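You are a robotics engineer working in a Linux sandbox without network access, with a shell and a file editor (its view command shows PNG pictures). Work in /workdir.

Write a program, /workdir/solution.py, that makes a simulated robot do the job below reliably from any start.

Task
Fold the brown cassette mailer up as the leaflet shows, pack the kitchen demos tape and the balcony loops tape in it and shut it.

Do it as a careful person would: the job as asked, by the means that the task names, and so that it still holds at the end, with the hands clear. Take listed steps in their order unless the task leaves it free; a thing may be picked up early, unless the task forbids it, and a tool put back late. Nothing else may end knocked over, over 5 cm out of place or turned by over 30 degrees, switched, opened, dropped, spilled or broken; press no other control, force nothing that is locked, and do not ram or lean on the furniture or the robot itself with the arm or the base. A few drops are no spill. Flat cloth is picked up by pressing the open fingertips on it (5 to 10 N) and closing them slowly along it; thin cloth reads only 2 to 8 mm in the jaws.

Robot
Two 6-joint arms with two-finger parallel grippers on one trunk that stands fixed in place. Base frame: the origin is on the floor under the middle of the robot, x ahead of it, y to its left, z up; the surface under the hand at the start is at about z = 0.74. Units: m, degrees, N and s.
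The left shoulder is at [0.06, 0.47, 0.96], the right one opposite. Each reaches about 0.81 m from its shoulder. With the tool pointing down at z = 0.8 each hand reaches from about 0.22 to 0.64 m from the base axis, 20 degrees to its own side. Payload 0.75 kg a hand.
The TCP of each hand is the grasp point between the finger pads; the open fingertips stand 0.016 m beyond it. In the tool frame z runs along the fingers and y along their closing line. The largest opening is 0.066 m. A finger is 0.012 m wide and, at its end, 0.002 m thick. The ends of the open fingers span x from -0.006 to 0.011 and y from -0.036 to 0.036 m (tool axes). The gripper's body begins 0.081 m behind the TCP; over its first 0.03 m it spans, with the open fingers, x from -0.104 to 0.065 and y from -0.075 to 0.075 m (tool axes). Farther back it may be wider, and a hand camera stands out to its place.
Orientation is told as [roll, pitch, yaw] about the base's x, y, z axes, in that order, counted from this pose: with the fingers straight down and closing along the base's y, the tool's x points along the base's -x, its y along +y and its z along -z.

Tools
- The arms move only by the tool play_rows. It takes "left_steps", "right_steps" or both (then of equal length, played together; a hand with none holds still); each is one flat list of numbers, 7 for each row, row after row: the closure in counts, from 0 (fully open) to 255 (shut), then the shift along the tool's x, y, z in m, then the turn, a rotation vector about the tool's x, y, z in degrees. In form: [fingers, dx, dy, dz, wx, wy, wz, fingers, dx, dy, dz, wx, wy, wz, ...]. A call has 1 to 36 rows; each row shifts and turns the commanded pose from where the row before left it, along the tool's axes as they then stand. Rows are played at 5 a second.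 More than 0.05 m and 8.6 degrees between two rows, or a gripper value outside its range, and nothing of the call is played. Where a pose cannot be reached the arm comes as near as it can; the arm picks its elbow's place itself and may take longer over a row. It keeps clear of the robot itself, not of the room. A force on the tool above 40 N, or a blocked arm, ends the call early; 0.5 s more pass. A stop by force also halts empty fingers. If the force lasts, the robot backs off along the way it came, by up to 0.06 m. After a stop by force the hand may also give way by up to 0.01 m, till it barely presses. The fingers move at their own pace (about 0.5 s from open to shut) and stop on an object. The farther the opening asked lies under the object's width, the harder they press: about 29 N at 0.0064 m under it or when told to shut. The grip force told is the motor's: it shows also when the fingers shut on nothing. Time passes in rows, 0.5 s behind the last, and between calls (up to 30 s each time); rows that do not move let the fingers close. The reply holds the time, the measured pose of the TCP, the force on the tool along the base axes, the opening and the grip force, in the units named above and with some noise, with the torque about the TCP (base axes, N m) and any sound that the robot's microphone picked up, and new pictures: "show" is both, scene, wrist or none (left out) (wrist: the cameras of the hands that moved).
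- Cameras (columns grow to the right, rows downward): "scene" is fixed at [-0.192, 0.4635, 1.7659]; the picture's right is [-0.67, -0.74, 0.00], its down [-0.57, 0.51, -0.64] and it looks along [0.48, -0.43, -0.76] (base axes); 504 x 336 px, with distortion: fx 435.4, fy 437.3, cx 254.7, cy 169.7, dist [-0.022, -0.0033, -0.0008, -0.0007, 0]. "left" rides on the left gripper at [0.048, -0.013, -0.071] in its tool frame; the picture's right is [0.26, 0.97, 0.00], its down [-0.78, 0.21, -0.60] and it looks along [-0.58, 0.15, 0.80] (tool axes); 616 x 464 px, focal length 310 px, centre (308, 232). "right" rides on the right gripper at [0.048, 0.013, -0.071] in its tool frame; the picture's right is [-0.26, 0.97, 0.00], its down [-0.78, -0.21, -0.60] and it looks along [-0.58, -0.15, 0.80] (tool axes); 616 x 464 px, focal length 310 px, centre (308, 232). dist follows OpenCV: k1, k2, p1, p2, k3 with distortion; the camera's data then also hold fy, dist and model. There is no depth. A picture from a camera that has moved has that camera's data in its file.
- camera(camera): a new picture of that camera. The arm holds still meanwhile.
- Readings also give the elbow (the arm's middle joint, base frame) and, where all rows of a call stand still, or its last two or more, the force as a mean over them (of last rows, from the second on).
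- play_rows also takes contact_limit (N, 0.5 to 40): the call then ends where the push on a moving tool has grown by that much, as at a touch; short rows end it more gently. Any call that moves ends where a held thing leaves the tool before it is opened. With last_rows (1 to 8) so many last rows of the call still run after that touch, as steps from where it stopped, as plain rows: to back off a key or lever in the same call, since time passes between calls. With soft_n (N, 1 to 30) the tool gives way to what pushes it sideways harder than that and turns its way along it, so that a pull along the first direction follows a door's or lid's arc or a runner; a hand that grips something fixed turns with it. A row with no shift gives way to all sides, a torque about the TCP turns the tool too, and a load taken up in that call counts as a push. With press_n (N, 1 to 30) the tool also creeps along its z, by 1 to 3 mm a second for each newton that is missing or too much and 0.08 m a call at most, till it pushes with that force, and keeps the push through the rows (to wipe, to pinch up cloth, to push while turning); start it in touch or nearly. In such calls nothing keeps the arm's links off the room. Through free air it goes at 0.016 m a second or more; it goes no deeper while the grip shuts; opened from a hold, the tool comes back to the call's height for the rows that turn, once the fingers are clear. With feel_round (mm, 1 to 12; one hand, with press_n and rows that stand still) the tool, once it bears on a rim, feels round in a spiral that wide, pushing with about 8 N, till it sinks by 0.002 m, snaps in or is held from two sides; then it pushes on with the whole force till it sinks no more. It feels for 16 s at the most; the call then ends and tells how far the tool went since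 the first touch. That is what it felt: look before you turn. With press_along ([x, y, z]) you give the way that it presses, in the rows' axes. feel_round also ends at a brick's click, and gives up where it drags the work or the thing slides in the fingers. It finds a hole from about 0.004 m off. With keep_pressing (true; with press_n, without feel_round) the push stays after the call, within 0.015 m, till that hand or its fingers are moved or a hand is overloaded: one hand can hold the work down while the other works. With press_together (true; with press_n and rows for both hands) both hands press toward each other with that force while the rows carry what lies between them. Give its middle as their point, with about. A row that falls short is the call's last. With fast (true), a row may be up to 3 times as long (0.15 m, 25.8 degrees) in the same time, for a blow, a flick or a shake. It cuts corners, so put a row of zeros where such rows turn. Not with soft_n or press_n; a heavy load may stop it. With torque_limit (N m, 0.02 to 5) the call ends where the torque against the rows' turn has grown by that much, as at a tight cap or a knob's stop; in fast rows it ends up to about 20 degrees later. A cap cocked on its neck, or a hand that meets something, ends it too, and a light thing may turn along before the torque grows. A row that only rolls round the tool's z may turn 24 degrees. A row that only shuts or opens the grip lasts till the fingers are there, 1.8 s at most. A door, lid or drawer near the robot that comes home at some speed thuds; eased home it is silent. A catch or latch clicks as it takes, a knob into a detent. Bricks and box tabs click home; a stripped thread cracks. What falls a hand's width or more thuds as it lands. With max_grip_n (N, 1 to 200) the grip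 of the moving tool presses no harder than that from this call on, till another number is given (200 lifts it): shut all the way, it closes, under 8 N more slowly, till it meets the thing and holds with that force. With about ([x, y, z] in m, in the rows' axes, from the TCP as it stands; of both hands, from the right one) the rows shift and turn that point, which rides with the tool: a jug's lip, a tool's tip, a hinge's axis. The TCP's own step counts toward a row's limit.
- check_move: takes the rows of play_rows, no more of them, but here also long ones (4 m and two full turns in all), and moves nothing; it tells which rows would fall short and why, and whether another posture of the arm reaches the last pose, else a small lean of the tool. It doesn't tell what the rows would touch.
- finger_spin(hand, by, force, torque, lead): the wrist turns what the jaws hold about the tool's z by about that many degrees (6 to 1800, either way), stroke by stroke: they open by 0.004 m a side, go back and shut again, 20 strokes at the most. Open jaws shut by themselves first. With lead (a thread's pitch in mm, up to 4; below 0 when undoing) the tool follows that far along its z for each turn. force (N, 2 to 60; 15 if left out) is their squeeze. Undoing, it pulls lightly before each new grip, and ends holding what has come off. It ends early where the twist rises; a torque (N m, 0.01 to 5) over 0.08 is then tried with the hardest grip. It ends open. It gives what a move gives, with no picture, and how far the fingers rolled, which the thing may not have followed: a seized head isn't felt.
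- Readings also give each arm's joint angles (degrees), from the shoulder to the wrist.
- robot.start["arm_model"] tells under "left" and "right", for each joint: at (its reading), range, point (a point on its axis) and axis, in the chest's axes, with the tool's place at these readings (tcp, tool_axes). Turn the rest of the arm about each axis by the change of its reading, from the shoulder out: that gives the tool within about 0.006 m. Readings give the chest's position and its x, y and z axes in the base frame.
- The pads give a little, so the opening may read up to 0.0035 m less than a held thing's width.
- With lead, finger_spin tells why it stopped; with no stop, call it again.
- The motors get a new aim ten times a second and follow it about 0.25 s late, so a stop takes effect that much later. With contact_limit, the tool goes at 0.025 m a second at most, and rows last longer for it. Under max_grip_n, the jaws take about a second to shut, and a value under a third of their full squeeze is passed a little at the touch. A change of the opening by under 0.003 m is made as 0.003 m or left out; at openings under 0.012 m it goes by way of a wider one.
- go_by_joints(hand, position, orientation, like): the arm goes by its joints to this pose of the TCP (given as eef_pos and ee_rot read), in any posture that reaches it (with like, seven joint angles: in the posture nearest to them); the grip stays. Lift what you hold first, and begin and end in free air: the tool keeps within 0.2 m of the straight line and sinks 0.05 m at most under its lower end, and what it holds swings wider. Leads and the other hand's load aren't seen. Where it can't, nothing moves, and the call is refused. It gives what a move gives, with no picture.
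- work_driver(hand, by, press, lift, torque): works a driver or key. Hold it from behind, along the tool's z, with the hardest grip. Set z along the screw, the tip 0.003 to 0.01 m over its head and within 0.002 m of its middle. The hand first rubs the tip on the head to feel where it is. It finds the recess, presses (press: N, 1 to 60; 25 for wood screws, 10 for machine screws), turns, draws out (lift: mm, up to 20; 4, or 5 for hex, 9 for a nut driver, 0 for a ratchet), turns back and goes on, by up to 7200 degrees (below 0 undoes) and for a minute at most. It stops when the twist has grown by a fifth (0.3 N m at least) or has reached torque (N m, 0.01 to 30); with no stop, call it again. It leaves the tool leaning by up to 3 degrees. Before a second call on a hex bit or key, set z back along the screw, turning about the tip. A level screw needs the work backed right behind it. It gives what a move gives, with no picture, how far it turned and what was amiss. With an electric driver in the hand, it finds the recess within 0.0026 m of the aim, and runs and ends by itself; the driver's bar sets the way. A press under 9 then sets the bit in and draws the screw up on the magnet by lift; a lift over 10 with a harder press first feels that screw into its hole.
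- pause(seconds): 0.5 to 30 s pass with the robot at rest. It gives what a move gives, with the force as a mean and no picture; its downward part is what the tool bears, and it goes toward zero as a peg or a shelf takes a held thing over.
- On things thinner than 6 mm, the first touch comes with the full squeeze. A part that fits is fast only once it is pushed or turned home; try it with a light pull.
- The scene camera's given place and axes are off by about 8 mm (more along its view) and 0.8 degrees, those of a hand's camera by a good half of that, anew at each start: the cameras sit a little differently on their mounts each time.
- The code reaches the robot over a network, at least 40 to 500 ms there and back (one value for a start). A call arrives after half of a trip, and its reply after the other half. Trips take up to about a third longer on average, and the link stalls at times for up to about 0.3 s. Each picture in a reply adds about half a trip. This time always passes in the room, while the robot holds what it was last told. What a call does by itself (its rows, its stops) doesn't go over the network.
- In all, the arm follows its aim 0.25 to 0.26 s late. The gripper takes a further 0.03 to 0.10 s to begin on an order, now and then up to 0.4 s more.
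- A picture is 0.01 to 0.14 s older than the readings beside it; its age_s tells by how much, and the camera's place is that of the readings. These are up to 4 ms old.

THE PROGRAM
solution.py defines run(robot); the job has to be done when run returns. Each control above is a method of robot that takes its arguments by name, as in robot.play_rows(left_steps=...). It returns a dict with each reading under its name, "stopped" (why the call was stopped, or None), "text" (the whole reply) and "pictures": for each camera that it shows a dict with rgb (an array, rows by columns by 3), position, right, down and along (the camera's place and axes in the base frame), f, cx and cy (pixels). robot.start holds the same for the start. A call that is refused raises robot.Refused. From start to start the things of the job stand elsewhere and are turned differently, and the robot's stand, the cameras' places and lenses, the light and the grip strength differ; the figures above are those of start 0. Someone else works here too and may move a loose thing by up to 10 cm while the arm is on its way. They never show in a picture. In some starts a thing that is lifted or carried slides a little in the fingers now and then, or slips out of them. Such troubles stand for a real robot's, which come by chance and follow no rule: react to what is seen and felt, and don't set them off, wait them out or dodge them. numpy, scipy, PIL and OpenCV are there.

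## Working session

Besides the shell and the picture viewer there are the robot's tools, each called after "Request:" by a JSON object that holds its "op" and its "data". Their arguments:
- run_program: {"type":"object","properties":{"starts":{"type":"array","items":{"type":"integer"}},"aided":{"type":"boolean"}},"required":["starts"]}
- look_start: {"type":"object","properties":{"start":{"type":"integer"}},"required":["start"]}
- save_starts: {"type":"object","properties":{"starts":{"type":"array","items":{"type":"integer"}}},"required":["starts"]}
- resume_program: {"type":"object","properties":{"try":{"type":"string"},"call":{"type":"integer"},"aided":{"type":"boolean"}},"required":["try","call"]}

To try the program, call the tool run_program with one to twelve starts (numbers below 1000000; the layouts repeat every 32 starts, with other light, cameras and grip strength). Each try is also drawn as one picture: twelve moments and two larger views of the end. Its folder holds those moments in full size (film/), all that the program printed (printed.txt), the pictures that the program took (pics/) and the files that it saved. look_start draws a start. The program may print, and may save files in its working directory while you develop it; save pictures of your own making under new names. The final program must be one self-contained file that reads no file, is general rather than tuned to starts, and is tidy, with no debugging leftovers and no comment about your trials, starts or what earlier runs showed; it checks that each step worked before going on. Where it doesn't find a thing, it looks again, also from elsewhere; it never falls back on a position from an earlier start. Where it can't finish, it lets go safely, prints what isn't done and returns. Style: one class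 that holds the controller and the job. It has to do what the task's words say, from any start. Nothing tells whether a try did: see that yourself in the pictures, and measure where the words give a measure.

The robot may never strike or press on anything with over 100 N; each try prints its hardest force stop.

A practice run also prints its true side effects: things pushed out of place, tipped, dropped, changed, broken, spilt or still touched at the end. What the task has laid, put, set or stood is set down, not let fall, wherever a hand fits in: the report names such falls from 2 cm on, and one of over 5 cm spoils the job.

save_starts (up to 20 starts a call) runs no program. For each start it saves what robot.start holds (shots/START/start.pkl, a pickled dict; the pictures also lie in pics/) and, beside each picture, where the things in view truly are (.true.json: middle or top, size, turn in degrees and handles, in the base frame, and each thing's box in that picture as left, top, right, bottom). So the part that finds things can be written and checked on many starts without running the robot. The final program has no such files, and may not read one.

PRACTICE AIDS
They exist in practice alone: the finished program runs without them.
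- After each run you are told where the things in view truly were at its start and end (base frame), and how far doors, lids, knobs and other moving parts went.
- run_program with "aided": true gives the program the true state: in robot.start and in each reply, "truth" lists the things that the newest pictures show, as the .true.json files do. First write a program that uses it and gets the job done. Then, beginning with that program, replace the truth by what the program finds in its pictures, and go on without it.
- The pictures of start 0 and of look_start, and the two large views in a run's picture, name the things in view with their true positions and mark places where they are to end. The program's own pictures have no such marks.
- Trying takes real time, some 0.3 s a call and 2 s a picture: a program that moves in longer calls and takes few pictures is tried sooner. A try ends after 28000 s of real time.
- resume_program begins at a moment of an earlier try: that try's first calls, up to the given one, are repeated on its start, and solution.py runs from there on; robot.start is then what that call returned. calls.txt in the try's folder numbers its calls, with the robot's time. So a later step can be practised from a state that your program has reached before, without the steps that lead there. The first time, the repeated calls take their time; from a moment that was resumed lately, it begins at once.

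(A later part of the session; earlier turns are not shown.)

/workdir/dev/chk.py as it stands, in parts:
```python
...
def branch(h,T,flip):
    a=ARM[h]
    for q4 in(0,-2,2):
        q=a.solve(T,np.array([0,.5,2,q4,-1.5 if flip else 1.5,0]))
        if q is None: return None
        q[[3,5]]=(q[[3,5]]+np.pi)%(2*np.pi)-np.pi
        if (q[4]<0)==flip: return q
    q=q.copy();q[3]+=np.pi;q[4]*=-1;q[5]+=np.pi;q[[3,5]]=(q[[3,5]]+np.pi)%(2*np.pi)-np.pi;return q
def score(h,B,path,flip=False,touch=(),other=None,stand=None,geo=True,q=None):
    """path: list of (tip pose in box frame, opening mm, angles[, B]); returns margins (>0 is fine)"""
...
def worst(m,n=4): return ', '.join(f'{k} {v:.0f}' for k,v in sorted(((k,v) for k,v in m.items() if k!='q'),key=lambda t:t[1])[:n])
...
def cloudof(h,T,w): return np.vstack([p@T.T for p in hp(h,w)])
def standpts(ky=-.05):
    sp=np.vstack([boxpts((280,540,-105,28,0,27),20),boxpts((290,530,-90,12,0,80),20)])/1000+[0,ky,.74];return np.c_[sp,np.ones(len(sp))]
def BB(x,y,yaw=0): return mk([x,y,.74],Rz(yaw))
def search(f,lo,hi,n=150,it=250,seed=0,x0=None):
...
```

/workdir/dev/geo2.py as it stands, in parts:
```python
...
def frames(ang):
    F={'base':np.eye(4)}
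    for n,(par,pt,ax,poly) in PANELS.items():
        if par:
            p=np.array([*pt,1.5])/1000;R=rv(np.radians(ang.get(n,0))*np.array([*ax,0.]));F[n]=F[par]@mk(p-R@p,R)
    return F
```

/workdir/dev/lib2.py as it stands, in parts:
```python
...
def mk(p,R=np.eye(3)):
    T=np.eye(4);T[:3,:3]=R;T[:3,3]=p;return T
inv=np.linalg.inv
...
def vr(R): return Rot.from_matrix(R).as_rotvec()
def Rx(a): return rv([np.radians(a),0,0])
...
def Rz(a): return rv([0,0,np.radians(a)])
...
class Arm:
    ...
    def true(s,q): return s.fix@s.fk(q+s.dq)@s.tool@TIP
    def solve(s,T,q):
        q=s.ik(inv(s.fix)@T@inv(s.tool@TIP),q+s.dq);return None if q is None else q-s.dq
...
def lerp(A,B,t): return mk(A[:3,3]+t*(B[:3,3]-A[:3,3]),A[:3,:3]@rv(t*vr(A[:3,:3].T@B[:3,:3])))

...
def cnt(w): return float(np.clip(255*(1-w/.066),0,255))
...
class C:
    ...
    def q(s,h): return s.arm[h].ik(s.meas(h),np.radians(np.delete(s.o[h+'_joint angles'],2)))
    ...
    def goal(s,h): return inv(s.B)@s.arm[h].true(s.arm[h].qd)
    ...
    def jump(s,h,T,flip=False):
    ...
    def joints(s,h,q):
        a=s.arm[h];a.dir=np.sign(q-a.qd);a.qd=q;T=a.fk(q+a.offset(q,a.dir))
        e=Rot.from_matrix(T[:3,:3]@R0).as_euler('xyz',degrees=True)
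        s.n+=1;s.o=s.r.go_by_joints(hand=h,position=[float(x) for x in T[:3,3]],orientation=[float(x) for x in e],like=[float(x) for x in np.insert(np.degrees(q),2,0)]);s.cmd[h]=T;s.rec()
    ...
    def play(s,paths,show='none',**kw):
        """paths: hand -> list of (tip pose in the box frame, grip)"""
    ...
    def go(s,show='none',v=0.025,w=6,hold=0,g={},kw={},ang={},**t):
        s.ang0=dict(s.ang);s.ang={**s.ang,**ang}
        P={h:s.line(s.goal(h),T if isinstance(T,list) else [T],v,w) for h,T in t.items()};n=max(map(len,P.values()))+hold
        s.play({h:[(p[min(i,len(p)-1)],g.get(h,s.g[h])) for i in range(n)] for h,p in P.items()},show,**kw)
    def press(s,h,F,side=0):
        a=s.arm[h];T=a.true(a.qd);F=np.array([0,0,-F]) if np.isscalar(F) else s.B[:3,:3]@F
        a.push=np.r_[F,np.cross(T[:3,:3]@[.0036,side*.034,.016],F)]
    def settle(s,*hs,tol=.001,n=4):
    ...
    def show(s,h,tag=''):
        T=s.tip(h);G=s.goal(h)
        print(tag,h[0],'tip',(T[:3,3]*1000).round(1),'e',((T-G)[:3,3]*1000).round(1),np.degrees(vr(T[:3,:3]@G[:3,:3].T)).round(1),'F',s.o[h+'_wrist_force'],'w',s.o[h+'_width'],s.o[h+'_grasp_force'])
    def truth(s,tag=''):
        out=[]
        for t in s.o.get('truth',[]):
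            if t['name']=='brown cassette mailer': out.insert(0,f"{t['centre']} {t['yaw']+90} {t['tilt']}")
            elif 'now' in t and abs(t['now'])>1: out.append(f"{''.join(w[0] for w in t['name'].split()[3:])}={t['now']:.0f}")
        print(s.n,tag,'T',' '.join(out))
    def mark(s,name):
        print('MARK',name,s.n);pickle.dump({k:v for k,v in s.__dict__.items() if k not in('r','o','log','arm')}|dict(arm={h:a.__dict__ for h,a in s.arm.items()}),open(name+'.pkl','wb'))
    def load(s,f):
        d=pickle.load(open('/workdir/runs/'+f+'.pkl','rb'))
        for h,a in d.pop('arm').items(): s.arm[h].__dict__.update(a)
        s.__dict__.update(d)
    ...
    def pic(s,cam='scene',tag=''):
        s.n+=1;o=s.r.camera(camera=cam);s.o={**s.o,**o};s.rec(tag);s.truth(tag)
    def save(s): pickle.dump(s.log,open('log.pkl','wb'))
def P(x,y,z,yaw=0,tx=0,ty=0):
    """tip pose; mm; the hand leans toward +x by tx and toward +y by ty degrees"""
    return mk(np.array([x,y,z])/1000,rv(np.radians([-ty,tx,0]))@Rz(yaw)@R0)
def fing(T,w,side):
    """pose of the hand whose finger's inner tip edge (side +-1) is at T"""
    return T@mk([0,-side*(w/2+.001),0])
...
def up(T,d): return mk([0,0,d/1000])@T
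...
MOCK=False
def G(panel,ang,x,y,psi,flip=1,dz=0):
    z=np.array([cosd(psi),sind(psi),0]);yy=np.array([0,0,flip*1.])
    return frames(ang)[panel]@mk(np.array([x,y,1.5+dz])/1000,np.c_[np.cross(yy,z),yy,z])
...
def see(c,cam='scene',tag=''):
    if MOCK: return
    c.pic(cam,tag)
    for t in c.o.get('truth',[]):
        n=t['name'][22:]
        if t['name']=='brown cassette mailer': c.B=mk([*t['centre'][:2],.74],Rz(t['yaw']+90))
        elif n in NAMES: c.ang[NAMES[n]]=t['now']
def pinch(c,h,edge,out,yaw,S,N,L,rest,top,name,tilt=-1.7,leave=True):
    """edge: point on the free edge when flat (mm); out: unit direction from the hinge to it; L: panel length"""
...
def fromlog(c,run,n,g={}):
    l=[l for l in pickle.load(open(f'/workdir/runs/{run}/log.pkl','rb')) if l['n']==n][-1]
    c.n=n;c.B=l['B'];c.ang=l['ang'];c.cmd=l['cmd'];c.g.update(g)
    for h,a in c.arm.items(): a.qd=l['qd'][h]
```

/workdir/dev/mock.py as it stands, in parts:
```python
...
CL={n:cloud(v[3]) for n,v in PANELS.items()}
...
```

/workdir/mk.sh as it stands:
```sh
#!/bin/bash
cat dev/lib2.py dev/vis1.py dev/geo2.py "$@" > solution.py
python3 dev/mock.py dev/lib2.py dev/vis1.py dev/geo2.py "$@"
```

View /workdir/m.png

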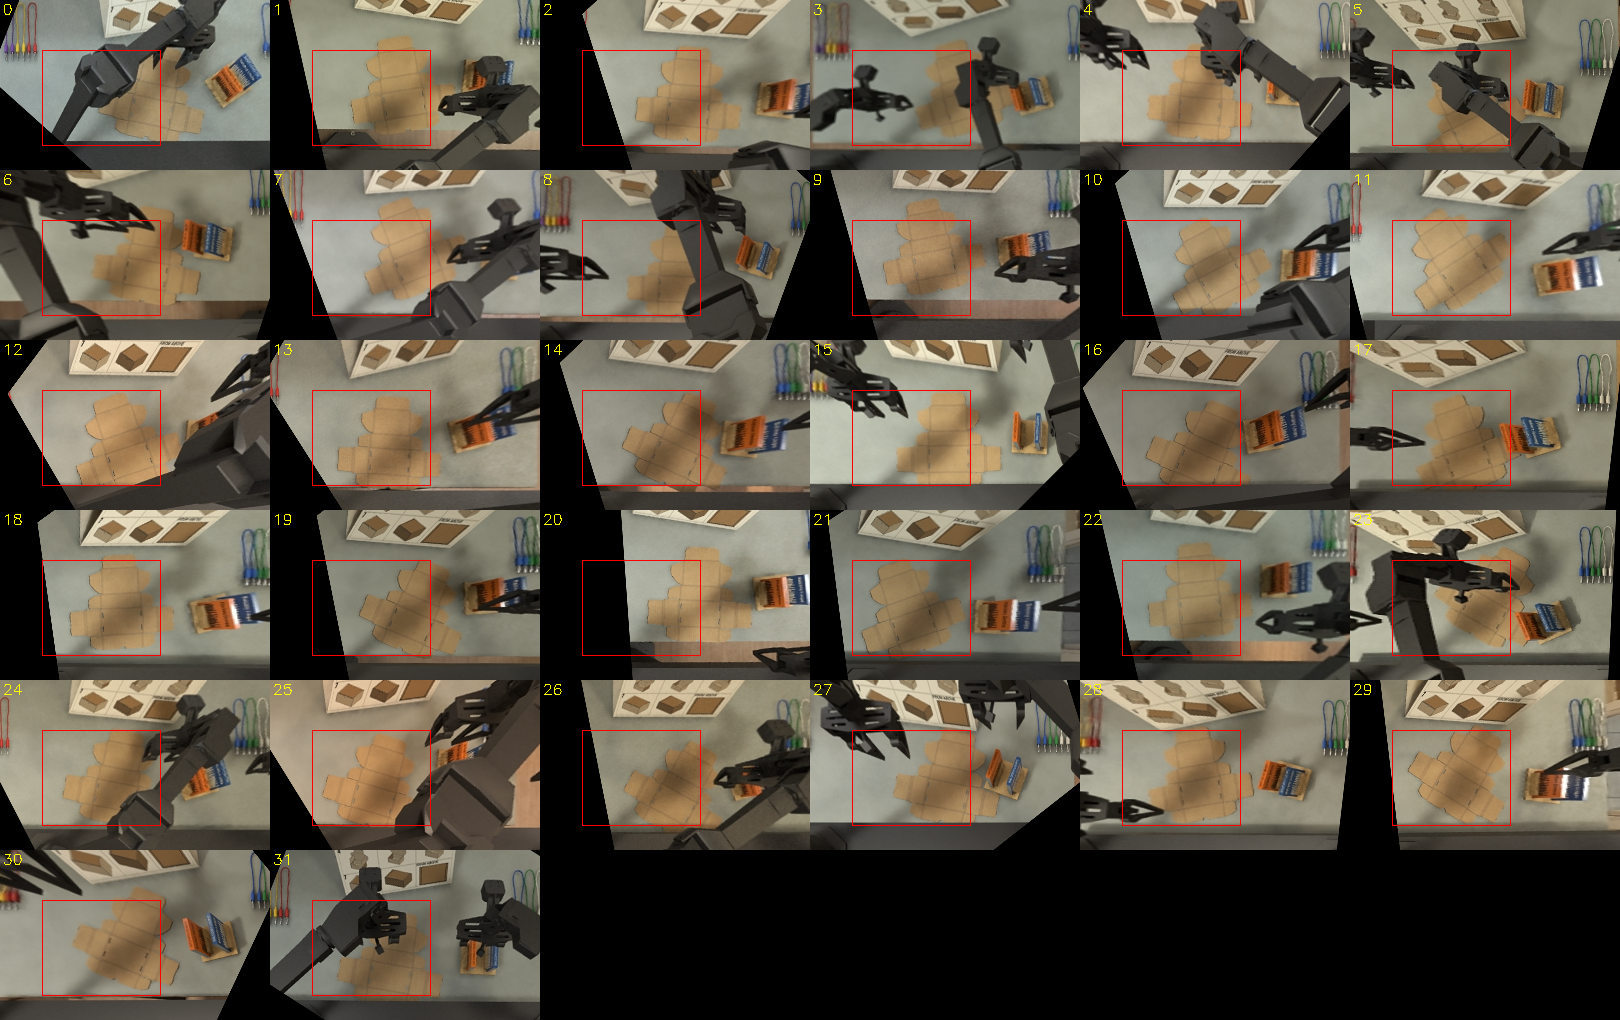

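```bash
cd /workdir; cat > dev/t21.py <<'E'
exec(open('/workdir/dev/chk.py').read())
def f(p,front,flip,fl):
    x,y,yaw,psi,e0,e1,e2,e3=p;ths=[0,22,45,68,90,110,130];es=np.interp(ths,[0,45,90,130],[e0,e1,e2,e3])
    path=[]
    for t,e in zip(ths,es):
        ang=dict(back=t,front=front,bearL=e);path.append((G('bearL',ang,76,106,psi,fl),28 if t in(0,90) else 3,ang))
    return score('left',BB(x,y,yaw),path,flip,('bearL',))
for yaw in(-30,-15,0,15,30):
  for flip,fl in((False,1),(True,-1)):
    x,m=search(lambda p:f(p,0,flip,fl),[.31,.19,yaw,210,40,0,-30,-35],[.335,.24,yaw+.01,255,62,60,50,40],40,120)
    print(yaw,flip,fl,x.round(2),worst(m),flush=True)
print(worst(f([.324,.168,0,239,52,35,0,-23],0,True,-1)))
E
time python3 dev/t21.py
```

```text
-30 False 1 [  0.31   0.24 -29.99 228.11  62.    59.37  -6.46 -33.95] joint1 3, table 5, cam-wingL 7, stretch 14
-30 True -1 [  0.31   0.21 -29.99 239.96  62.    25.55 -19.15 -33.81] joint4 5, table 9, cam-innerL 12, finger-outerL 14
-15 False 1 [  0.31   0.23 -14.99 227.77  56.8   50.23  19.56 -35.  ] cam-wingL 4, table 6, joint1 9, finger-outerL 14
-15 True -1 [  0.31   0.23 -14.99 236.16  58.94  41.26 -14.13 -35.  ] joint4 9, finger-outerL 14, table 16, finger-back 18
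0 False 1 [  0.32   0.23   0.01 227.66  51.92  57.83  19.55 -35.  ] cam-wingL 4, table 6, joint5 13, finger-outerL 14
0 True -1 [  0.32   0.24   0.01 236.02  54.09  38.24 -15.57 -35.  ] joint5 13, finger-outerL 14, table 15, ftable 17
15 False 1 [  0.32   0.24  15.01 227.98  52.76  51.86  -8.96 -35.  ] cam-wingL 5, table 5, fold 13, joint5 13
15 True -1 [  0.32   0.24  15.01 236.01  54.51  41.1  -17.27 -33.98] joint5 14, finger-outerL 14, table 16, fold 16
30 False 1 [  0.34   0.23  30.01 227.97  51.08  19.34  -1.98 -35.  ] cam-wingL 3, fold 4, table 5, finger-outerL 14
30 True -1 [  0.34   0.23  30.01 237.87  54.74  34.94 -14.46 -35.  ] fold 7, table 13, finger-outerL 14, joint5 15
joint5 10, cam-innerL 11, table 11, finger-outerL 14
real	0m41.418s
user	0m41.083s
sys	0m0.079s
```

```bash
cd /workdir; cat >> dev/chk.py <<'E'
def room(B,ang,ky=-.05):
    F=frames(ang);X=np.vstack([CL[k]@(B@F[k]).T for k in CL])
    return {'leaflet':1000*(.575+.25*(X[:,2]-.74)-X[:,0]).min()+8,'boxplate':1000*(X[:,0].min()-.172)-5,'boxstand':1000*(X[X[:,2]<.83,1].min()-ky-.028)+5}
def merge(**ms): return {a+':'+k:v for a,m in ms.items() for k,v in m.items() if k!='q'}
E
cat > dev/t22.py <<'E'
exec(open('/workdir/dev/chk.py').read())
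def f(p,bflip):
    x,y,yaw,psi,e0,e1,e2,e3,tb,eb=p;ths=[0,22,45,68,90,110,130];es=np.interp(ths,[0,45,90,130],[e0,e1,e2,e3]);B=BB(x,y,yaw)
    path=[]
    for t,e in zip(ths,es):
        ang=dict(back=80,front=t,fearL=e);path.append((G('fearL',ang,-76,106,psi,-1),28 if t in(0,90) else 3,ang))
    ang=dict(back=tb,bearL=eb);T=G('bearL',ang,76,106,*((237,-1) if bflip else(228,1)))
    return merge(f=score('left',B,path,False,('fearL',)),c=score('left',B,[(T,28,ang),(T@mk([0,0,-.05]),28,ang)],bflip,('bearL',)),r=room(B,dict(back=78)))
for bf in(True,False):
  for seed in(0,1):
    x,m=search(lambda p:f(p,bf),[.35,.2,-45,-65,45,10,-20,-25,78,-10],[.44,.28,0,-35,58,50,20,0,86,10],40,200,seed)
    print(bf,x.round(3).tolist(),worst(m,6),flush=True)
E
time python3 dev/t22.py
```

```text
True [0.424, 0.276, -20.873, -43.424, 56.362, 47.657, 8.279, -25.0, 84.854, 10.0] c:joint1 12, f:finger-outerL 14, f:fold 14, c:finger-outerL 14, f:finger-front 16, c:cam-innerL 16
True [0.402, 0.22, -27.156, -43.162, 56.987, 30.952, -11.957, -25.0, 85.335, 10.0] c:joint1 12, f:fold 13, c:finger-outerL 14, f:finger-outerL 14, f:finger-front 16, c:cam-innerL 16
False [0.41, 0.28, -24.11, -43.885, 55.523, 44.476, 0.235, -25.0, 79.764, 10.0] c:cam-wingL 3, c:table 7, f:finger-outerL 13, c:joint1 13, f:fold 15, c:finger-outerL 15
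False [0.374, 0.246, -35.257, -42.694, 57.915, 26.452, -7.508, -24.648, 82.22, 10.0] c:cam-wingL 3, c:table 6, c:joint1 14, f:finger-outerL 14, c:finger-outerL 15, f:fold 15
real	0m34.841s
user	0m34.177s
sys	0m0.100s
```

```bash
cd /workdir; cat >> dev/geo2.py <<'E'
SG={'left':1,'right':-1};SUF={'left':'L','right':'R'}
def HOLD(h,y,lean,fl,front=88): return G('front',dict(front=front),-76,SG[h]*y,-SG[h]*lean,fl*SG[h])
def rolled(h,a):
    """box tipped toward hand h's side"""
    p=np.array([0,SG[h]*.0833,0]);R=Rx(-SG[h]*a);return mk(p-R@p,R)
def earpath(h,wall,wa,es,out,fore,yaw,r=28,l=37,gap=5):
    s=SG[h];n=('fear' if wall=='front' else 'bear')+SUF[h];R=P(0,0,0,s*yaw,-fore,s*out)[:3,:3];res=[]
    for e in es:
        p=frames({wall:wa,n:e})[n]@np.array([(52.5+r)*(1 if wall=='back' else -1),s*(80+l),-gap,1000])/1000;res.append((mk(p[:3],R),{n:e}))
    return res
CHAIN=np.array([[0,0,0],[20,7,6],[45,11,9],[70,17,13],[90,28,20],[90,50,40],[90,62,55],[90,72,66],[90,82,78],[90,90,90]])
def flapang(h,t): return {k+SUF[h]:np.interp(t,CHAIN.sum(1),CHAIN[:,i]) for i,k in enumerate(('outer','top','inner'))}
def flappose(h,t,x,out,w,fore=0,yaw=0,l=184,gap=1):
    """the finger nearer the box's middle bears on the inner wall's underside"""
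    s=SG[h];ang=flapang(h,t);p=frames(ang)['inner'+SUF[h]]@np.array([x,s*l,-gap,1000])/1000
    return fing(mk(p[:3],P(0,0,0,180+s*yaw,-fore,s*out)[:3,:3]),w/1000,s),ang
E
cat > dev/t23.py <<'E'
exec(open('/workdir/dev/chk.py').read())
for h in('left','right'): print(P(0,0,0,180)[:3,:3].round(), branch(h,P(330,SG[h]*100,800,180),False).round(2),branch(h,P(330,SG[h]*100,800,0),False).round(2))
E
python3 dev/t23.py
```

```text
[[ 1. -0.  0.]
 [-0. -1.  0.]
 [ 0.  0. -1.]] [ 0.95  0.55  1.62  0.    0.97 -2.19] [0.93 0.56 1.6  0.   0.98 0.93]
[[ 1. -0.  0.]
 [-0. -1.  0.]
 [ 0.  0. -1.]] [ 0.95  0.55  1.62  0.    0.97 -2.19] [0.93 0.56 1.6  0.   0.98 0.93]
```

```bash
cd /workdir; cat > dev/t23.py <<'E'
exec(open('/workdir/dev/chk.py').read())
ST=standpts(-.05);OT={'left':'right','right':'left'}
EARS=lambda s,v=80:{'fear'+s:v,'bear'+s:v}
DONE=lambda s:{**EARS(s,90),'outer'+s:90,'top'+s:90,'inner'+s:90}
def side(p,h,fl,base,roll):
    """h works, the other hand holds"""
    x,y,yaw,gy,lean,fx,o0,o1,fore,fy=p;H=OT[h];B=BB(x,y,yaw);ang=dict(front=88,back=80,**base);T=HOLD(H,gy,lean,fl);Rl=rolled(H,roll)
    sub={'outer'+SUF[H]:max(roll,base.get('outer'+SUF[H],0))}
    hold=score(H,B,[(T@mk([0,0,-.05]),30,ang),(T,30,ang),(T,3,{**ang,**sub},B@Rl)],False,('front',),stand=ST)
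    fp=[]
    for t,out,w in((15,o0,0),(65,o1,0),(138,o1/2,60),(207,8,60),(228,4,34),(270,0,10)):
        Tw,a=flappose(h,t,fx,out,w,fore,fy);fp.append((Tw,w,{**ang,**a})+((B@rolled(H,roll*(t==15)),)))
    tch=tuple(k+SUF[h] for k in('outer','top','inner'))
    w0=score(h,B,fp[:1],False,tch,other=cloudof(H,B@Rl@T,3),stand=ST)
    w=score(h,B,fp[1:],False,tch,other=cloudof(H,B@T,3),stand=ST,q=w0.get('q'))
    return merge(h=hold,w0=w0,w=w,r=room(B@Rl,{**ang,**sub},-.05 if h=='left' else -.2))
for h,base,roll in(('right',{**EARS('L'),**EARS('R')},25),('left',{**DONE('R'),**EARS('L')},12)):
  for fl in(1,-1):
    x,m=search(lambda p:side(p,h,fl,base,roll),[.33,.09,-20,0,15,-25,25,10,-5,-15],[.37,.17,20,40,50,0,55,40,15,15],30,140)
    print(h,fl,x.round(3).tolist(),worst(m,6),flush=True)
E
time python3 dev/t23.py
```

```text
right 1 [0.37, 0.119, -11.688, 32.23, 35.448, -24.301, 43.897, 19.522, 12.258, 9.06] w:finger-fearR -2, h:finger-fearL 2, w:stand 3, w:other 5, w:joint1 7, w:plate 9
right -1 [0.35, 0.101, 3.212, 19.39, 28.985, -4.827, 25.856, 32.231, -4.477, 13.616] w:finger-fearR -6, w:stand -3, w:other 3, w:joint1 5, h:sing 6, w:stretch 7
left 1 [0.361, 0.129, 17.376, 5.979, 41.938, -13.832, 46.299, 19.351, 15.0, -4.031] w:finger-fearL -4, w:sing -1, w:plate 0, w:other 1, w0:fold 1, h:cam-outerR 2
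left -1 [0.364, 0.122, 14.87, 40.0, 15.205, -25.0, 42.293, 10.0, 12.051, 0.078] w:other -10, h:stand -8, w:finger-fearL -2, w:plate -1, w0:sing 1, w:joint3 3
real	0m26.940s
user	0m27.083s
sys	0m0.040s
```

```bash
cd /workdir; cat > dev/t23.py <<'E'
exec(open('/workdir/dev/chk.py').read())
ST=standpts(-.05);OT={'left':'right','right':'left'}
EARS=lambda s,v=80:{'fear'+s:v,'bear'+s:v}
DONE=lambda s:{**EARS(s,90),'outer'+s:90,'top'+s:90,'inner'+s:90}
def side(p,h,fl,base,roll):
    """h works, the other hand holds"""
    x,y,yaw,gy,lean,fx,o0,o1,f0,f1,y0,y1=p;H=OT[h];B=BB(x,y,yaw);ang=dict(front=88,back=80,**base);T=HOLD(H,gy,lean,fl);Rl=rolled(H,roll)
    sub={'outer'+SUF[H]:max(roll,base.get('outer'+SUF[H],0))}
    hold=score(H,B,[(T@mk([0,0,-.05]),30,ang),(T,30,ang),(T,3,{**ang,**sub},B@Rl)],False,('front',),stand=ST)
    fp=[]
    for t,out,w,k in((10,o0,0,0),(35,(o0+o1)/2,0,.15),(65,o1,0,.3),(138,o1/2,50,.7),(207,8,56,1),(228,4,34,1),(270,0,10,1)):
        Tw,a=flappose(h,t,fx,out,w,f0+k*(f1-f0),y0+k*(y1-y0));fp.append((Tw,w,{**ang,**a,**EARS(SUF[h],90)})+((B@rolled(H,roll*{10:1,35:.4}.get(t,0)),)))
    tch=tuple(k+SUF[h] for k in('outer','top','inner','fear','bear'))
    w0=score(h,B,fp[:1],False,tch,other=cloudof(H,B@Rl@T,3),stand=ST)
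    w=score(h,B,fp[1:],False,tch,other=cloudof(H,B@T,3),stand=ST,q=w0.get('q'))
    return merge(h=hold,w0=w0,w=w,r=room(B@Rl,{**ang,**sub},-.05 if h=='left' else -.2))
if __name__=='__main__':
  h=sys.argv[1];base,roll={'right':({**EARS('L'),**EARS('R')},25),'left':({**DONE('R'),**EARS('L')},14)}[h]
  for seed in(0,1):
    x,m=search(lambda p:side(p,h,1,base,roll),[.33,.09,-20,0,20,-22,25,10,-25,-5,-50,-10],[.39,.17,20,40,45,0,55,40,20,15,50,10],30,350,seed,[.36,.12,0,25,32,-15,42,20,0,8,0,0])
    print(h,x.round(3).tolist(),worst(m,7),flush=True)
E
time (python3 dev/t23.py left & python3 dev/t23.py right; wait)
```

```text
right [0.375, 0.117, -11.791, 17.008, 41.972, -9.515, 50.779, 29.222, -13.072, 14.017, 39.239, -1.077] w:stand 1, h:finger-fearL 5, w:joint1 6, w:other 7, h:joint5 8, w:stretch 9, h:cam-front 10
left [0.345, 0.143, 12.218, 17.846, 39.786, -7.925, 28.224, 21.597, -12.422, 2.208, 32.183, -9.464] h:finger-topR 3, w:other 4, h:cam-outerR 9, h:cam-front 12, h:joint1 14, h:stand 14, w:cam-wingL 14
right [0.33, 0.108, -20.0, 21.141, 39.932, -12.529, 44.061, 17.969, 6.139, 1.198, 9.658, -9.478] h:finger-fearL 5, w:other 7, h:joint5 8, w:joint1 11, w:stand 12, h:cam-front 14, h:cam-fearL 15
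left [0.348, 0.142, 5.568, 18.066, 39.41, 0.0, 40.821, 21.379, -23.668, 8.144, 48.172, -8.823] h:finger-topR 4, w:other 5, h:cam-outerR 10, h:cam-front 12, h:joint1 15, h:sing 15, w:sing 16
real	0m32.715s
user	1m2.849s
sys	0m0.096s
```

```bash
cd /workdir; cat > dev/t24.py <<'E'
exec(open('/workdir/dev/t23.py').read().split("if __name__")[0])
def ears(p,h,wall,B,base):
    out,fore,yaw,out1,fore1,yaw1=p;H=OT[h];ang=dict(front=88,back=80,**base);T=HOLD(H,19,39,1);path=[]
    for e in(-10,30,70,110,142):
        k=(e+10)/152;(Tw,a),=earpath(h,wall,ang[wall],[e],out+k*(out1-out),fore+k*(fore1-fore),yaw+k*(yaw1-yaw),r=32);path.append((Tw,0,{**ang,**a}))
    path=[(path[0][0]@mk([0,0,-.05]),0,ang)]+path
    return score(h,B,path,False,tuple(a),other=cloudof(H,B@T,3),stand=ST)
h=sys.argv[1];H=OT[h]
for B in(BB(.35,.195,0),BB(.34,.195,-12),BB(.34,.195,12)):
  ang=dict(front=88,back=80);T=HOLD(H,19,39,1)
  print(h,'hold',worst(score(H,B,[(T@mk([0,0,-.05]),30,ang),(T,30,ang)],False,('front',),stand=ST)),worst(room(B,ang)))
  for wall in('front','back'):
    x,m=search(lambda p:ears(p,h,wall,B,{} if wall=='front' else {'fear'+SUF[h]:80}),[15,-25,0,20,-5,0],[50,25,360,45,25,360],40,150,0,[30,0,180,30,10,180])
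    print(h,wall,x.round().tolist(),worst(m,5),flush=True)
E
time (python3 dev/t24.py left >/tmp/a & python3 dev/t24.py right; wait; cat /tmp/a)
```

```text
right hold cam-fearL 0, cam-front 13, finger-fearL 13, fold 17 boxstand 19, boxplate 118, leaflet 179
right front [15.0, 9.0, 328.0, 45.0, -5.0, 185.0] joint1 10, finger-front 12, rail-wingR 19, sing 20, stretch 21
right back [19.0, 25.0, 177.0, 38.0, 19.0, 360.0] d405-wingR 3, finger-wingR 4, stand 6, sing 7, joint1 9
right hold cam-fearL 0, cam-front 13, finger-fearL 13, joint5 21 boxstand 14, boxplate 75, leaflet 155
right front [30.0, -15.0, 175.0, 32.0, 11.0, 339.0] finger-front 6, d405-wingR 10, joint1 11, plate 13, rail-wingR 13
right back [15.0, 25.0, 167.0, 39.0, 5.0, 208.0] finger-wingR 5, rail-lid 5, stand 7, cam-wingR 7, finger-fearR 10
right hold cam-fearL 0, plate 4, joint5 8, fold 10 boxstand 14, boxplate 75, leaflet 155
right front [15.0, 13.0, 231.0, 45.0, 2.0, 270.0] finger-front 7, joint1 9, rail-wingR 14, stand 17, stretch 19
right back [27.0, 25.0, 314.0, 39.0, 22.0, 330.0] sing 6, joint1 8, d405-flap 12, finger-wingR 12, finger-fearR 12
left hold cam-fearR 0, joint1 5, cam-front 13, finger-fearR 13 boxstand 19, boxplate 118, leaflet 179
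left front [36.0, -9.0, 18.0, 33.0, -5.0, 169.0] finger-front 13, cam-wingL 16, fold 20, rail-wingL 20, finger-outerL 22
left back [44.0, 1.0, 116.0, 40.0, 11.0, 210.0] finger-fearL 12, rail-lid 15, cam-wingL 17, table 22, finger-outerL 22
left hold cam-fearR 0, plate 4, joint1 5, sing 12 boxstand 14, boxplate 75, leaflet 155
left front [47.0, -1.0, 3.0, 33.0, -5.0, 171.0] finger-front 13, cam-wingL 20, finger-outerL 22, rail-wingL 23, fold 24
left back [41.0, 0.0, 110.0, 37.0, 16.0, 213.0] finger-fearL 11, cam-wingL 16, rail-lid 20, finger-outerL 21, sing 23
left hold cam-fearR 0, joint1 5, stretch 12, cam-front 13 boxstand 14, boxplate 75, leaflet 155
left front [16.0, -23.0, 95.0, 45.0, -5.0, 108.0] finger-front 10, rail-wingL 12, fold 16, finger-outerL 22, finger-base 22
left back [43.0, -6.0, 114.0, 41.0, 10.0, 209.0] finger-fearL 13, rail-lid 13, cam-wingL 16, fold 16, plate 19
real	0m33.629s
user	1m6.117s
sys	0m0.092s
```

```bash
cd /workdir; cat >> dev/geo2.py <<'E'
def BB(x,y,yaw=0): return mk([x,y,.74],Rz(yaw))
def back(T,d): return T@mk([0,0,-d/1000])
def swing(c,h,T,g=None,flip=False,speed=7):
    """joint-space move"""
    a=c.arm[h];q=a.solve(c.B@T,np.array([0,.5,2,0,1,0.]))
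    if q[4]<0: q[3]+=np.pi;q[4]*=-1;q[5]+=np.pi
    q[[3,5]]=(q[[3,5]]+np.pi)%(2*np.pi)-np.pi
    if a.qd[4]<0: return c.joints(h,q)
    n=1
    while True:
        Ts=[inv(c.B)@a.true(a.qd+(q-a.qd)*t) for t in np.linspace(0,1,n+1)];D=[inv(A)@B for A,B in zip(Ts,Ts[1:])]
        if max(max(np.linalg.norm(d[:3,3])/.035,np.degrees(np.linalg.norm(vr(d[:3,:3])))/speed) for d in D)<=1 and np.degrees(abs(q-a.qd)).max()/n<12: break
        n+=1
    c.ang0=dict(c.ang);c.play({h:[(T,c.g[h] if g is None else g) for T in Ts[1:]]})
def wait(c,t):
    while t>0 and not MOCK: c.n+=1;c.r.pause(seconds=min(t,30));t-=30
def carry(c,h,B1,lift=4):
    T0=c.goal(h);T=inv(c.B)@B1@T0
    if MOCK: c.B=B1;c.arm[h].qd=c.arm[h].solve(B1@T0,c.arm[h].qd);return
    c.go(**{h:[up(T0,lift),up(T,lift),T]},v=.012,w=3,hold=1);c.B=B1
def wallgrip(wall):
    n,x,psi,es={'back':('bearL',76,239,[54,37,-5,-22]),'front':('fearL',-76,-43,[56,35,0,-20])}[wall]
    def E(th,e=None,dz=0):
        a={wall:th,n:np.interp(th,[0,45,90,130],es) if e is None else e};return G(n,a,x,106,psi,-1,dz),a
    return n,E
def liftear(c,wall):
    n,E=wallgrip(wall);x=76 if wall=='back' else -76;h='left'
    pinch(c,h,(x,126.8),(0,1),0,6,25,46.8,0,34,n);see(c)
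    if MOCK: c.ang[n]=12
    pinch(c,h,(x,126.8),(0,1),0,7,25,46.8,c.ang[n],60,n);see(c)
def foldwall(c,wall):
    n,E=wallgrip(wall);h='left';T0,a0=E(0);T=T0.copy();T[:3,3]=E(0,c.ang[n],2)[0][:3,3];A=back(T,35)
    c.go(left=up(c.goal(h),100))
    if wall=='back': c.jump(h,up(A,130),True)
    else: swing(c,h,up(A,80))
    c.go(left=A,g={h:cnt(.028)},hold=1);c.settle(h);c.go(left=T,v=.008,hold=1);c.show(h)
    c.go(left=[lerp(T,T0,t) for t in(.01,.2,.5,1)],g={h:255},hold=1,ang=a0);c.show(h)
    for tt in((5,20,45),(60,75,90),(110,120,132)): c.go(left=[E(t)[0] for t in tt],w=4,ang=E(tt[-1])[1])
    c.show(h);c.truth()
def endwall(c,wall,B1):
    n,E=wallgrip(wall);h='left';wait(c,60)
    c.go(left=[E(110)[0],E(90)[0],E(81,3)[0]],w=5,ang=E(81,3)[1]);carry(c,h,B1)
    c.go(left=c.goal(h),g={h:cnt(.024)},hold=2,ang={n:0});c.go(left=back(c.goal(h),60));see(c)
E
cat > dev/e16.py <<'E'
def run(robot):
    c=C(robot);c.load('029_start2/a');fromlog(c,'029_start2',54,dict(left=255));h='left'
    try:
        endwall(c,'back',BB(.405,.23,-26))
        c.go(left=up(c.goal(h),130));swing(c,h,P(-76,150,170),0)
        liftear(c,'front');c.mark('a');foldwall(c,'front');endwall(c,'front',BB(.35,.195,0));c.go(left=up(c.goal(h),100));c.mark('b')
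    finally: c.save()
E
./mk.sh dev/e16.py
```

```text
 line [5] 6 rows: l joint4 -9@5
  jump left [  -3.   48.   57. -132. -109.   68.] [ 13.   4. 112.  -2.  64. -15.]
 line [47, 5] 20 rows: l joint4 -0@0
 line [76, 6] 5 rows: l finger-fearL -2@0
```

```bash
cd /workdir; python3 - <<'E'
s=open('dev/geo2.py').read()
s=s.replace("E(81,3)[0]],w=5,ang=E(81,3)[1])","E(83,8)[0]],w=5,ang=E(83,8)[1])").replace("c.go(left=back(c.goal(h),60));see(c)","c.go(left=[back(c.goal(h),15),up(back(c.goal(h),30),50)]);see(c)")
open('dev/geo2.py','w').write(s)
E
sed -i 's/BB(.405,.23,-26)/BB(.405,.24,-22)/' dev/e16.py; ./mk.sh dev/e16.py
```

```text
 line [81, 4] 15 rows: l finger-bearL -3@9
  jump left [  -5.   34.   76. -130.  -99.   68.] [ 12.   2. 114.  -2.  63. -12.]
 line [76, 6] 5 rows: l finger-fearL -2@0
 line [81, 6] 13 rows: l finger-fearL -1@9
```

Request:
{"op": "resume_program", "data": {"try": "029_start2", "call": 54, "aided": true}}

```text
start 2: the program ran to its end; ended at 304 s after 47 calls; force stops 0; side effects: none; picture: runs/031_start2/film.png
truly, at the start (base frame, m): brown cassette mailer middle [0.336, 0.035, 0.741], turned -94.0 degrees; kitchen demos tape middle [0.395, -0.265, 0.784], turned -97.0 degrees; brown cassette mailer inside top [0.34, 0.035, 0.743], turned -94.0 degrees; balcony loops tape middle [0.386, -0.344, 0.784], turned -97.0 degrees; tape stand middle [0.39, -0.304, 0.753], turned -97.0 degrees; brown cassette mailer front wall middle [0.255, 0.041, 0.741], turned to 0.0 degrees (shut 90.0, open 0.0); brown cassette mailer right inner wall middle [0.324, -0.141, 0.741], turned to 0.0 degrees (shut 90.0, open 0.0); brown cassette mailer right front ear middle [0.249, -0.062, 0.741], turned to -0.0 degrees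 (shut 90.0, open 0.0); brown cassette mailer right wall top middle [0.326, -0.109, 0.741], turned to 0.0 degrees (shut 90.0, open 0.0); brown cassette mailer right outer wall middle [0.328, -0.077, 0.741], turned to -0.0 degrees (shut 90.0, open 0.0); brown cassette mailer back wall middle [0.417, 0.03, 0.741], turned to -0.0 degrees (shut 90.0, open 0.0); brown cassette mailer left front ear middle [0.263, 0.144, 0.741], turned to -0.0 degrees (shut 90.0, open 0.0); brown cassette mailer right back ear middle [0.409, -0.073, 0.741], turned to 0.0 degrees (shut 90.0, open 0.0); brown cassette mailer left outer wall middle [0.344, 0.148, 0.741], turned to -0.0 degrees (shut 90.0, open 0.0); brown cassette mailer left wall top middle [0.346, 0.18, 0.741], turned to 0.0 degrees (shut 90.0, open 0.0); brown cassette mailer left back ear middle [0.423, 0.133, 0.741], turned to 0.0 degrees (shut 90.0, open 0.0)
truly, at the end (base frame, m): brown cassette mailer middle [0.346, 0.191, 0.741], turned -95.0 degrees; kitchen demos tape middle [0.395, -0.265, 0.784], turned -97.0 degrees; brown cassette mailer inside top [0.35, 0.191, 0.743], turned -95.0 degrees; balcony loops tape middle [0.386, -0.344, 0.784], turned -97.0 degrees; brown cassette mailer left lid wing middle [0.434, 0.277, 0.847], turned to 0.2 degrees (shut 90.0, open 0.0); brown cassette mailer left front ear middle [0.298, 0.299, 0.769], turned to 3.4 degrees (shut 90.0, open 0.0); brown cassette mailer left wall top middle [0.359, 0.335, 0.742], turned to -0.0 degrees (shut 90.0, open 0.0); brown cassette mailer left inner wall middle [0.361, 0.367, 0.743], turned to -0.0 degrees (shut 90.0, open 0.0); brown cassette mailer left outer wall middle [0.356, 0.303, 0.742], turned to 0.8 degrees (shut 90.0,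 open 0.0); brown cassette mailer tuck flap middle [0.445, 0.182, 0.92], turned to -0.0 degrees (shut 90.0, open 0.0); brown cassette mailer left back ear middle [0.415, 0.288, 0.768], turned to -1.9 degrees (shut 90.0, open 0.0); brown cassette mailer lid middle [0.425, 0.184, 0.847], turned to 0.0 degrees (shut 90.0, open 0.0); brown cassette mailer front wall middle [0.287, 0.196, 0.77], turned to 78.1 degrees (shut 90.0, open 0.0); brown cassette mailer back wall middle [0.405, 0.186, 0.77], turned to 75.3 degrees (shut 90.0, open 0.0); tape stand middle [0.39, -0.304, 0.753], turned -97.0 degrees; brown cassette mailer right lid wing middle [0.417, 0.091, 0.847], turned to 0.0 degrees (shut 90.0, open 0.0)
truly, parts that move: brown cassette mailer front wall turns from 90 (shut) to 0 (open) degrees: 0 at the start, 0 to 131.5 on the way, 78.1 at the end; brown cassette mailer right inner wall turns from 90 (shut) to 0 (open) degrees: 0 at the start, 0 to 0 on the way, 0 at the end; brown cassette mailer right front ear turns from 90 (shut) to 0 (open) degrees: -0 at the start, -0 to 0.7 on the way, 0.4 at the end; brown cassette mailer right wall top turns from 90 (shut) to 0 (open) degrees: 0 at the start, 0 to 0 on the way, 0 at the end; brown cassette mailer right outer wall turns from 90 (shut) to 0 (open) degrees: -0 at the start, -0.1 to 0.7 on the way, 0.1 at the end; brown cassette mailer back wall turns from 90 (shut) to 0 (open) degrees: -0 at the start, -0 to 136.8 on the way, 75.3 at the end; brown cassette mailer left front ear turns from 90 (shut) to 0 (open) degrees: -0 at the start, -19.5 to 60.4 on the way, 3.4 at the end; brown cassette mailer right back ear turns from 90 (shut) to 0 (open) degrees: 0 at the start, -3.3 to 0 on the way, -1.2 at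 the end
61  T [0.417, 0.224, 0.741] -12.0 0 lbe=-2 bw=80 fw=1 rbe=-1
A [-74.2   62.95   2.16] B [-74.22 128.6   -0.23] [0.8, -2.5, 19.4] 0.0637 5.8
A [-75.83  65.27   2.75] B [-76.4  119.5   27.71] [1.9, 1.5, 15.4] 0.0577 0.1
74  T [0.416, 0.225, 0.742] -11.0 0 lfe=5 lbe=-2 bw=78
A [-76.84  62.46   1.74] B [-77.11 127.82  -0.59] [1.6, -2.0, 18.0] 0.0634 8.8
A [-77.13  65.17   3.3 ] B [-77.05 106.31  40.7 ] [1.2, 2.3, 15.6] 0.0536 1.6
83  T [0.417, 0.222, 0.741] -10.0 0 lfe=28 lbe=-2 bw=78
MARK a 83
 l tip [-77.4 102.   14.9] e [-1.4 -0.1 -0.4] [-0.2  0.1 -0. ] F [-2.4, 0.6, 3.5] w 0.0281 0.1
 l tip [-75.2  95.   23.8] e [0.8 0.5 0.8] [-0.3 -0.3  0.1] F [1.5, 1.1, -4.7] w 0.0018 32.7
 l tip [-43.3 105.1  26.6] e [0.1 0.7 1.7] [-0.2 -0.6 -0.6] F [-3.9, 0.1, 3.1] w 0.0018 32.9
93  T [0.417, 0.223, 0.742] -10.0 0 lfe=-20 lbe=-2 fw=130 bw=76
100  T [0.346, 0.191, 0.741] -5.0 0 lfe=3 lbe=-2 fw=78 bw=75
MARK b 101
```

```bash
cd /workdir; cat > dev/ts.py <<'E'
import pickle,numpy as np,sys
L=pickle.load(open(f'runs/{sys.argv[1]}/log.pkl','rb'));last=None
lo,hi=(int(sys.argv[2]),int(sys.argv[3])) if len(sys.argv)>2 else (0,9999)
for l in L:
    o=l['o'];T=o.get('truth',[]);b=[t for t in T if t['name']=='brown cassette mailer']
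    s=' '.join([f"{t['centre']} {t['yaw']+90:.0f} t{t['tilt']}" for t in b]+[f"{''.join(w[0] for w in t['name'].split()[3:])}={t['now']:.1f}" for t in T if 'now' in t and abs(t['now'])>1.5])
    if s!=last and lo<=l['n']<=hi: print(l['n'],round(o['clock']),s,*([o['left_wrist_force'],o['right_wrist_force']] if len(sys.argv)>4 else []))
    last=s
E
python3 dev/ts.py 031_start2
```

```text
57 156 [0.326, 0.16, 0.742] 4 t0 lbe=4.0 bw=82.6
58 159 [0.416, 0.224, 0.743] -12 t1 lbe=-1.9 bw=82.7
59 161 [0.417, 0.224, 0.741] -12 t0 lbe=-1.9 bw=79.5
68 175 [0.417, 0.224, 0.742] -12 t0 lbe=-1.9 bw=79.4
69 181 [0.417, 0.225, 0.742] -12 t0 lbe=-1.9 bw=79.3
70 183 [0.417, 0.225, 0.742] -11 t0 lfe=4.9 lbe=-1.9 bw=78.5
71 184 [0.416, 0.225, 0.742] -11 t0 lfe=4.9 lbe=-1.9 bw=78.3
78 197 [0.416, 0.226, 0.742] -11 t0 lfe=4.8 lbe=-1.9 bw=78.3
79 200 [0.416, 0.225, 0.742] -10 t0 lfe=60.4 lbe=-1.9 bw=78.2
80 201 [0.416, 0.223, 0.741] -10 t0 lfe=27.7 lbe=-1.9 bw=77.8
81 202 [0.417, 0.222, 0.741] -10 t0 lfe=27.7 lbe=-1.9 bw=77.6
90 221 [0.418, 0.223, 0.741] -10 t0 lfe=55.1 lbe=-1.9 bw=76.6
91 224 [0.417, 0.223, 0.742] -11 t0 lfe=33.7 fw=43.0 lbe=-1.9 bw=76.1
92 228 [0.416, 0.223, 0.742] -11 t0 lbe=-1.9 fw=88.1 bw=76.1
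93 232 [0.417, 0.223, 0.742] -10 t0 lfe=-19.5 lbe=-1.9 fw=130.3 bw=76.1
96 296 [0.418, 0.224, 0.742] -10 t1 lfe=8.0 lbe=-1.9 fw=83.0 bw=75.6
97 299 [0.346, 0.191, 0.742] -5 t0 lfe=3.4 lbe=-1.9 fw=82.2 bw=75.3
98 301 [0.346, 0.191, 0.741] -5 t0 lfe=3.4 lbe=-1.9 fw=78.1 bw=75.3
```

```bash
cd /workdir; cat >> dev/geo2.py <<'E'
OT={'left':'right','right':'left'}
def park(c,h,g=None):
    s=SG[h];swing(c,h,inv(c.B)@P(300,s*370,1000,0),g)
def hold(c,H,lean=36):
    T=HOLD(H,19,lean,1,c.ang['front']);swing(c,H,up(back(T,60),40),cnt(.03));c.go(**{H:back(T,45)},hold=1);c.settle(H)
    c.go(**{H:T},v=.012,hold=1);c.go(**{H:T},g={H:255},hold=2);c.go(**{H:HOLD(H,19,lean,1)},w=3,ang=dict(front=88));c.press(H,8);c.go(**{H:c.goal(H)},hold=1);c.show(H,'hold');c.truth()
def unhold(c,H,lean=36):
    c.press(H,0);T=HOLD(H,19,lean,1,80);c.go(**{H:T},w=3,ang=dict(front=80));c.go(**{H:T},g={H:cnt(.025)},hold=2);c.go(**{H:[back(T,50),up(back(T,70),80)]})
def ear(c,h,wall):
    n=('fear' if wall=='front' else 'bear')+SUF[h];wa=c.ang[wall]
    o0,o1={'front':((32,-8,175),(33,-3,175)),'back':((35,12,130),(39,15,208))}[wall]
    def E(e,gap=5):
        k=np.clip(e/142,0,1);return earpath(h,wall,wa,[e],*(np.array(o0)*(1-k)+np.array(o1)*k),r=32,gap=gap)[0][0]
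    T=E(0,22);swing(c,h,up(back(T,70),30),255);c.go(**{h:[back(T,50),T]},v=.015,hold=1)
    for es in((0,15,30,50,70),(90,110,125,142)): c.go(**{h:[E(e) for e in es]},v=.008,ang={n:es[-1]})
    c.go(**{h:c.goal(h)},hold=1);c.show(h);c.truth(n);wait(c,60)
    c.go(**{h:[E(e) for e in(125,105,85,70)]},v=.008,ang={n:80});c.go(**{h:[back(E(65),40),up(back(E(65),80),40)]});c.truth(n)
E
sed -i 's/E(83,8)/E(82,0)/g' dev/geo2.py
cat > dev/e17.py <<'E'
def run(robot):
    c=C(robot);c.load('031_start2/b')
    try:
        c.B=BB(.346,.191,-5);c.ang=dict(front=78,back=75)
        for H in('right','left'):
            h=OT[H];park(c,h);hold(c,H);ear(c,h,'front');ear(c,h,'back');c.pic(h)
            if H=='right': unhold(c,H);see(c)
        c.mark('a')
    finally: c.save()
E
./mk.sh dev/e17.py
```

```text
 line [88, 6] 5 rows: r plate -1@0
 line [97, 6] 11 rows: r rail-stand -6@7
 line [96, 6] 45 rows: r joint5 -1@44
 line [96, 6] 9 rows: r rail-stand -20@7, r d405-stand -30@7
 line [97, 6] 11 rows: r joint5 -52@10, r rail-stand -18@1, r d405-stand -30@0
 line [97, 6] 8 rows: r joint5 -101@7
 line [98, 6] 2 rows: r joint5 -101@0
 line [99, 6] 8 rows: r joint5 -96@0, r rail-stand -5@7
 line [99, 6] 6 rows: r joint5 -51@5, r rail-stand -9@0
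```

```bash
cd /workdir; cat > dev/t24.py <<'E'
exec(open('/workdir/dev/t23.py').read().split("if __name__")[0])
def ears(p,h,wall,B,base):
    out,fore,yaw,out1,fore1,dy=p;yaw1=yaw+dy;H=OT[h];ang=dict(front=88,back=77,**base);T=HOLD(H,19,36,1);path=[]
    for e,gap in((0,20),(0,5),(30,5),(70,5),(110,5),(142,5)):
        k=e/142;(Tw,a),=earpath(h,wall,ang[wall],[e],out+k*(out1-out),fore+k*(fore1-fore),yaw+k*(yaw1-yaw),r=32,gap=gap);path.append((Tw,0,{**ang,**a}))
    path=[(back(path[0][0],d),0,ang) for d in(70,35)]+path
    m=score(h,B,path,False,tuple(a),other=cloudof(H,B@T,3),stand=ST)
    m['dy']=30-abs(dy)/10
    return m
if __name__=='__main__':
  wall=sys.argv[1]
  for h in('right','left'):
   for seed in(0,1):
    x,m=search(lambda p:merge(**{str(i):ears(p,h,wall,B,{} if wall=='front' else {'fear'+SUF[h]:80}) for i,B in enumerate((BB(.35,.205,-4),BB(.35,.195,4)))}),[15,-25,0,20,-5,-100],[50,30,360,45,25,100],50,120,seed)
    print(h,wall,x.round().tolist(),worst(m,5),flush=True)
E
time (python3 dev/t24.py front >/tmp/a & python3 dev/t24.py back; wait; cat /tmp/a)
```

```text
right back [24.0, 30.0, 305.0, 33.0, 25.0, 39.0] 0:joint1 7, 1:joint1 8, 1:sing 9, 1:finger-wingR 11, 0:finger-wingR 11
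right back [16.0, 30.0, 169.0, 34.0, 17.0, 50.0] 0:finger-wingR 4, 1:finger-wingR 4, 1:stand 5, 0:joint1 7, 1:joint1 7
left back [50.0, 13.0, 204.0, 38.0, 20.0, -69.0] 0:finger-fearL 12, 1:finger-fearL 12, 0:table 15, 1:table 15, 1:rail-wingL 16
left back [50.0, -5.0, 287.0, 45.0, 24.0, 68.0] 0:d405-wingL 16, 1:d405-wingL 16, 0:finger-fearL 16, 1:finger-fearL 16, 0:cam-front 17
right front [15.0, 3.0, 0.0, 42.0, -2.0, 28.0] 1:stand 6, 1:joint1 9, 0:finger-front 9, 1:finger-front 9, 0:joint1 9
right front [22.0, 6.0, 308.0, 44.0, -2.0, -49.0] 1:joint1 9, 0:finger-front 10, 1:finger-front 10, 0:joint1 10, 1:rail-wingR 12
left front [15.0, -6.0, 57.0, 41.0, 1.0, 35.0] 0:finger-front 8, 1:finger-front 8, 1:rail-wingL 10, 0:rail-wingL 10, 1:plate 16
left front [43.0, -15.0, 33.0, 41.0, 11.0, -36.0] 1:finger-front 8, 0:finger-front 8, 1:d405-wingL 12, 0:d405-wingL 12, 1:fold 14
real	0m44.779s
user	1m23.800s
sys	0m0.136s
```

```bash
cd /workdir; python3 - <<'E'
s=open('dev/geo2.py').read()
s=s.replace("o0,o1={'front':((32,-8,175),(33,-3,175)),'back':((35,12,130),(39,15,208))}[wall]","o0,o1={'fearR':((22,6,-52),(44,-2,-100)),'fearL':((35,-10,30),(41,8,0)),'bearR':((24,30,-55),(33,25,-16)),'bearL':((48,0,-70),(43,22,-5))}[n]")
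s=s.replace("P(300,s*370,1000,0)","P(330,s*350,1000,0)")
open('dev/geo2.py','w').write(s)
E
./mk.sh dev/e17.py
```

```text
 line [88, 6] 5 rows: r plate -1@0
 line [97, 6] 8 rows: l d405-wingL -2@5
 line [99, 6] 8 rows: l d405-wingL -2@1
 line [96, 6] 9 rows: r finger-bearR -1@7
 line [97, 6] 11 rows: r finger-bearR -1@0
```

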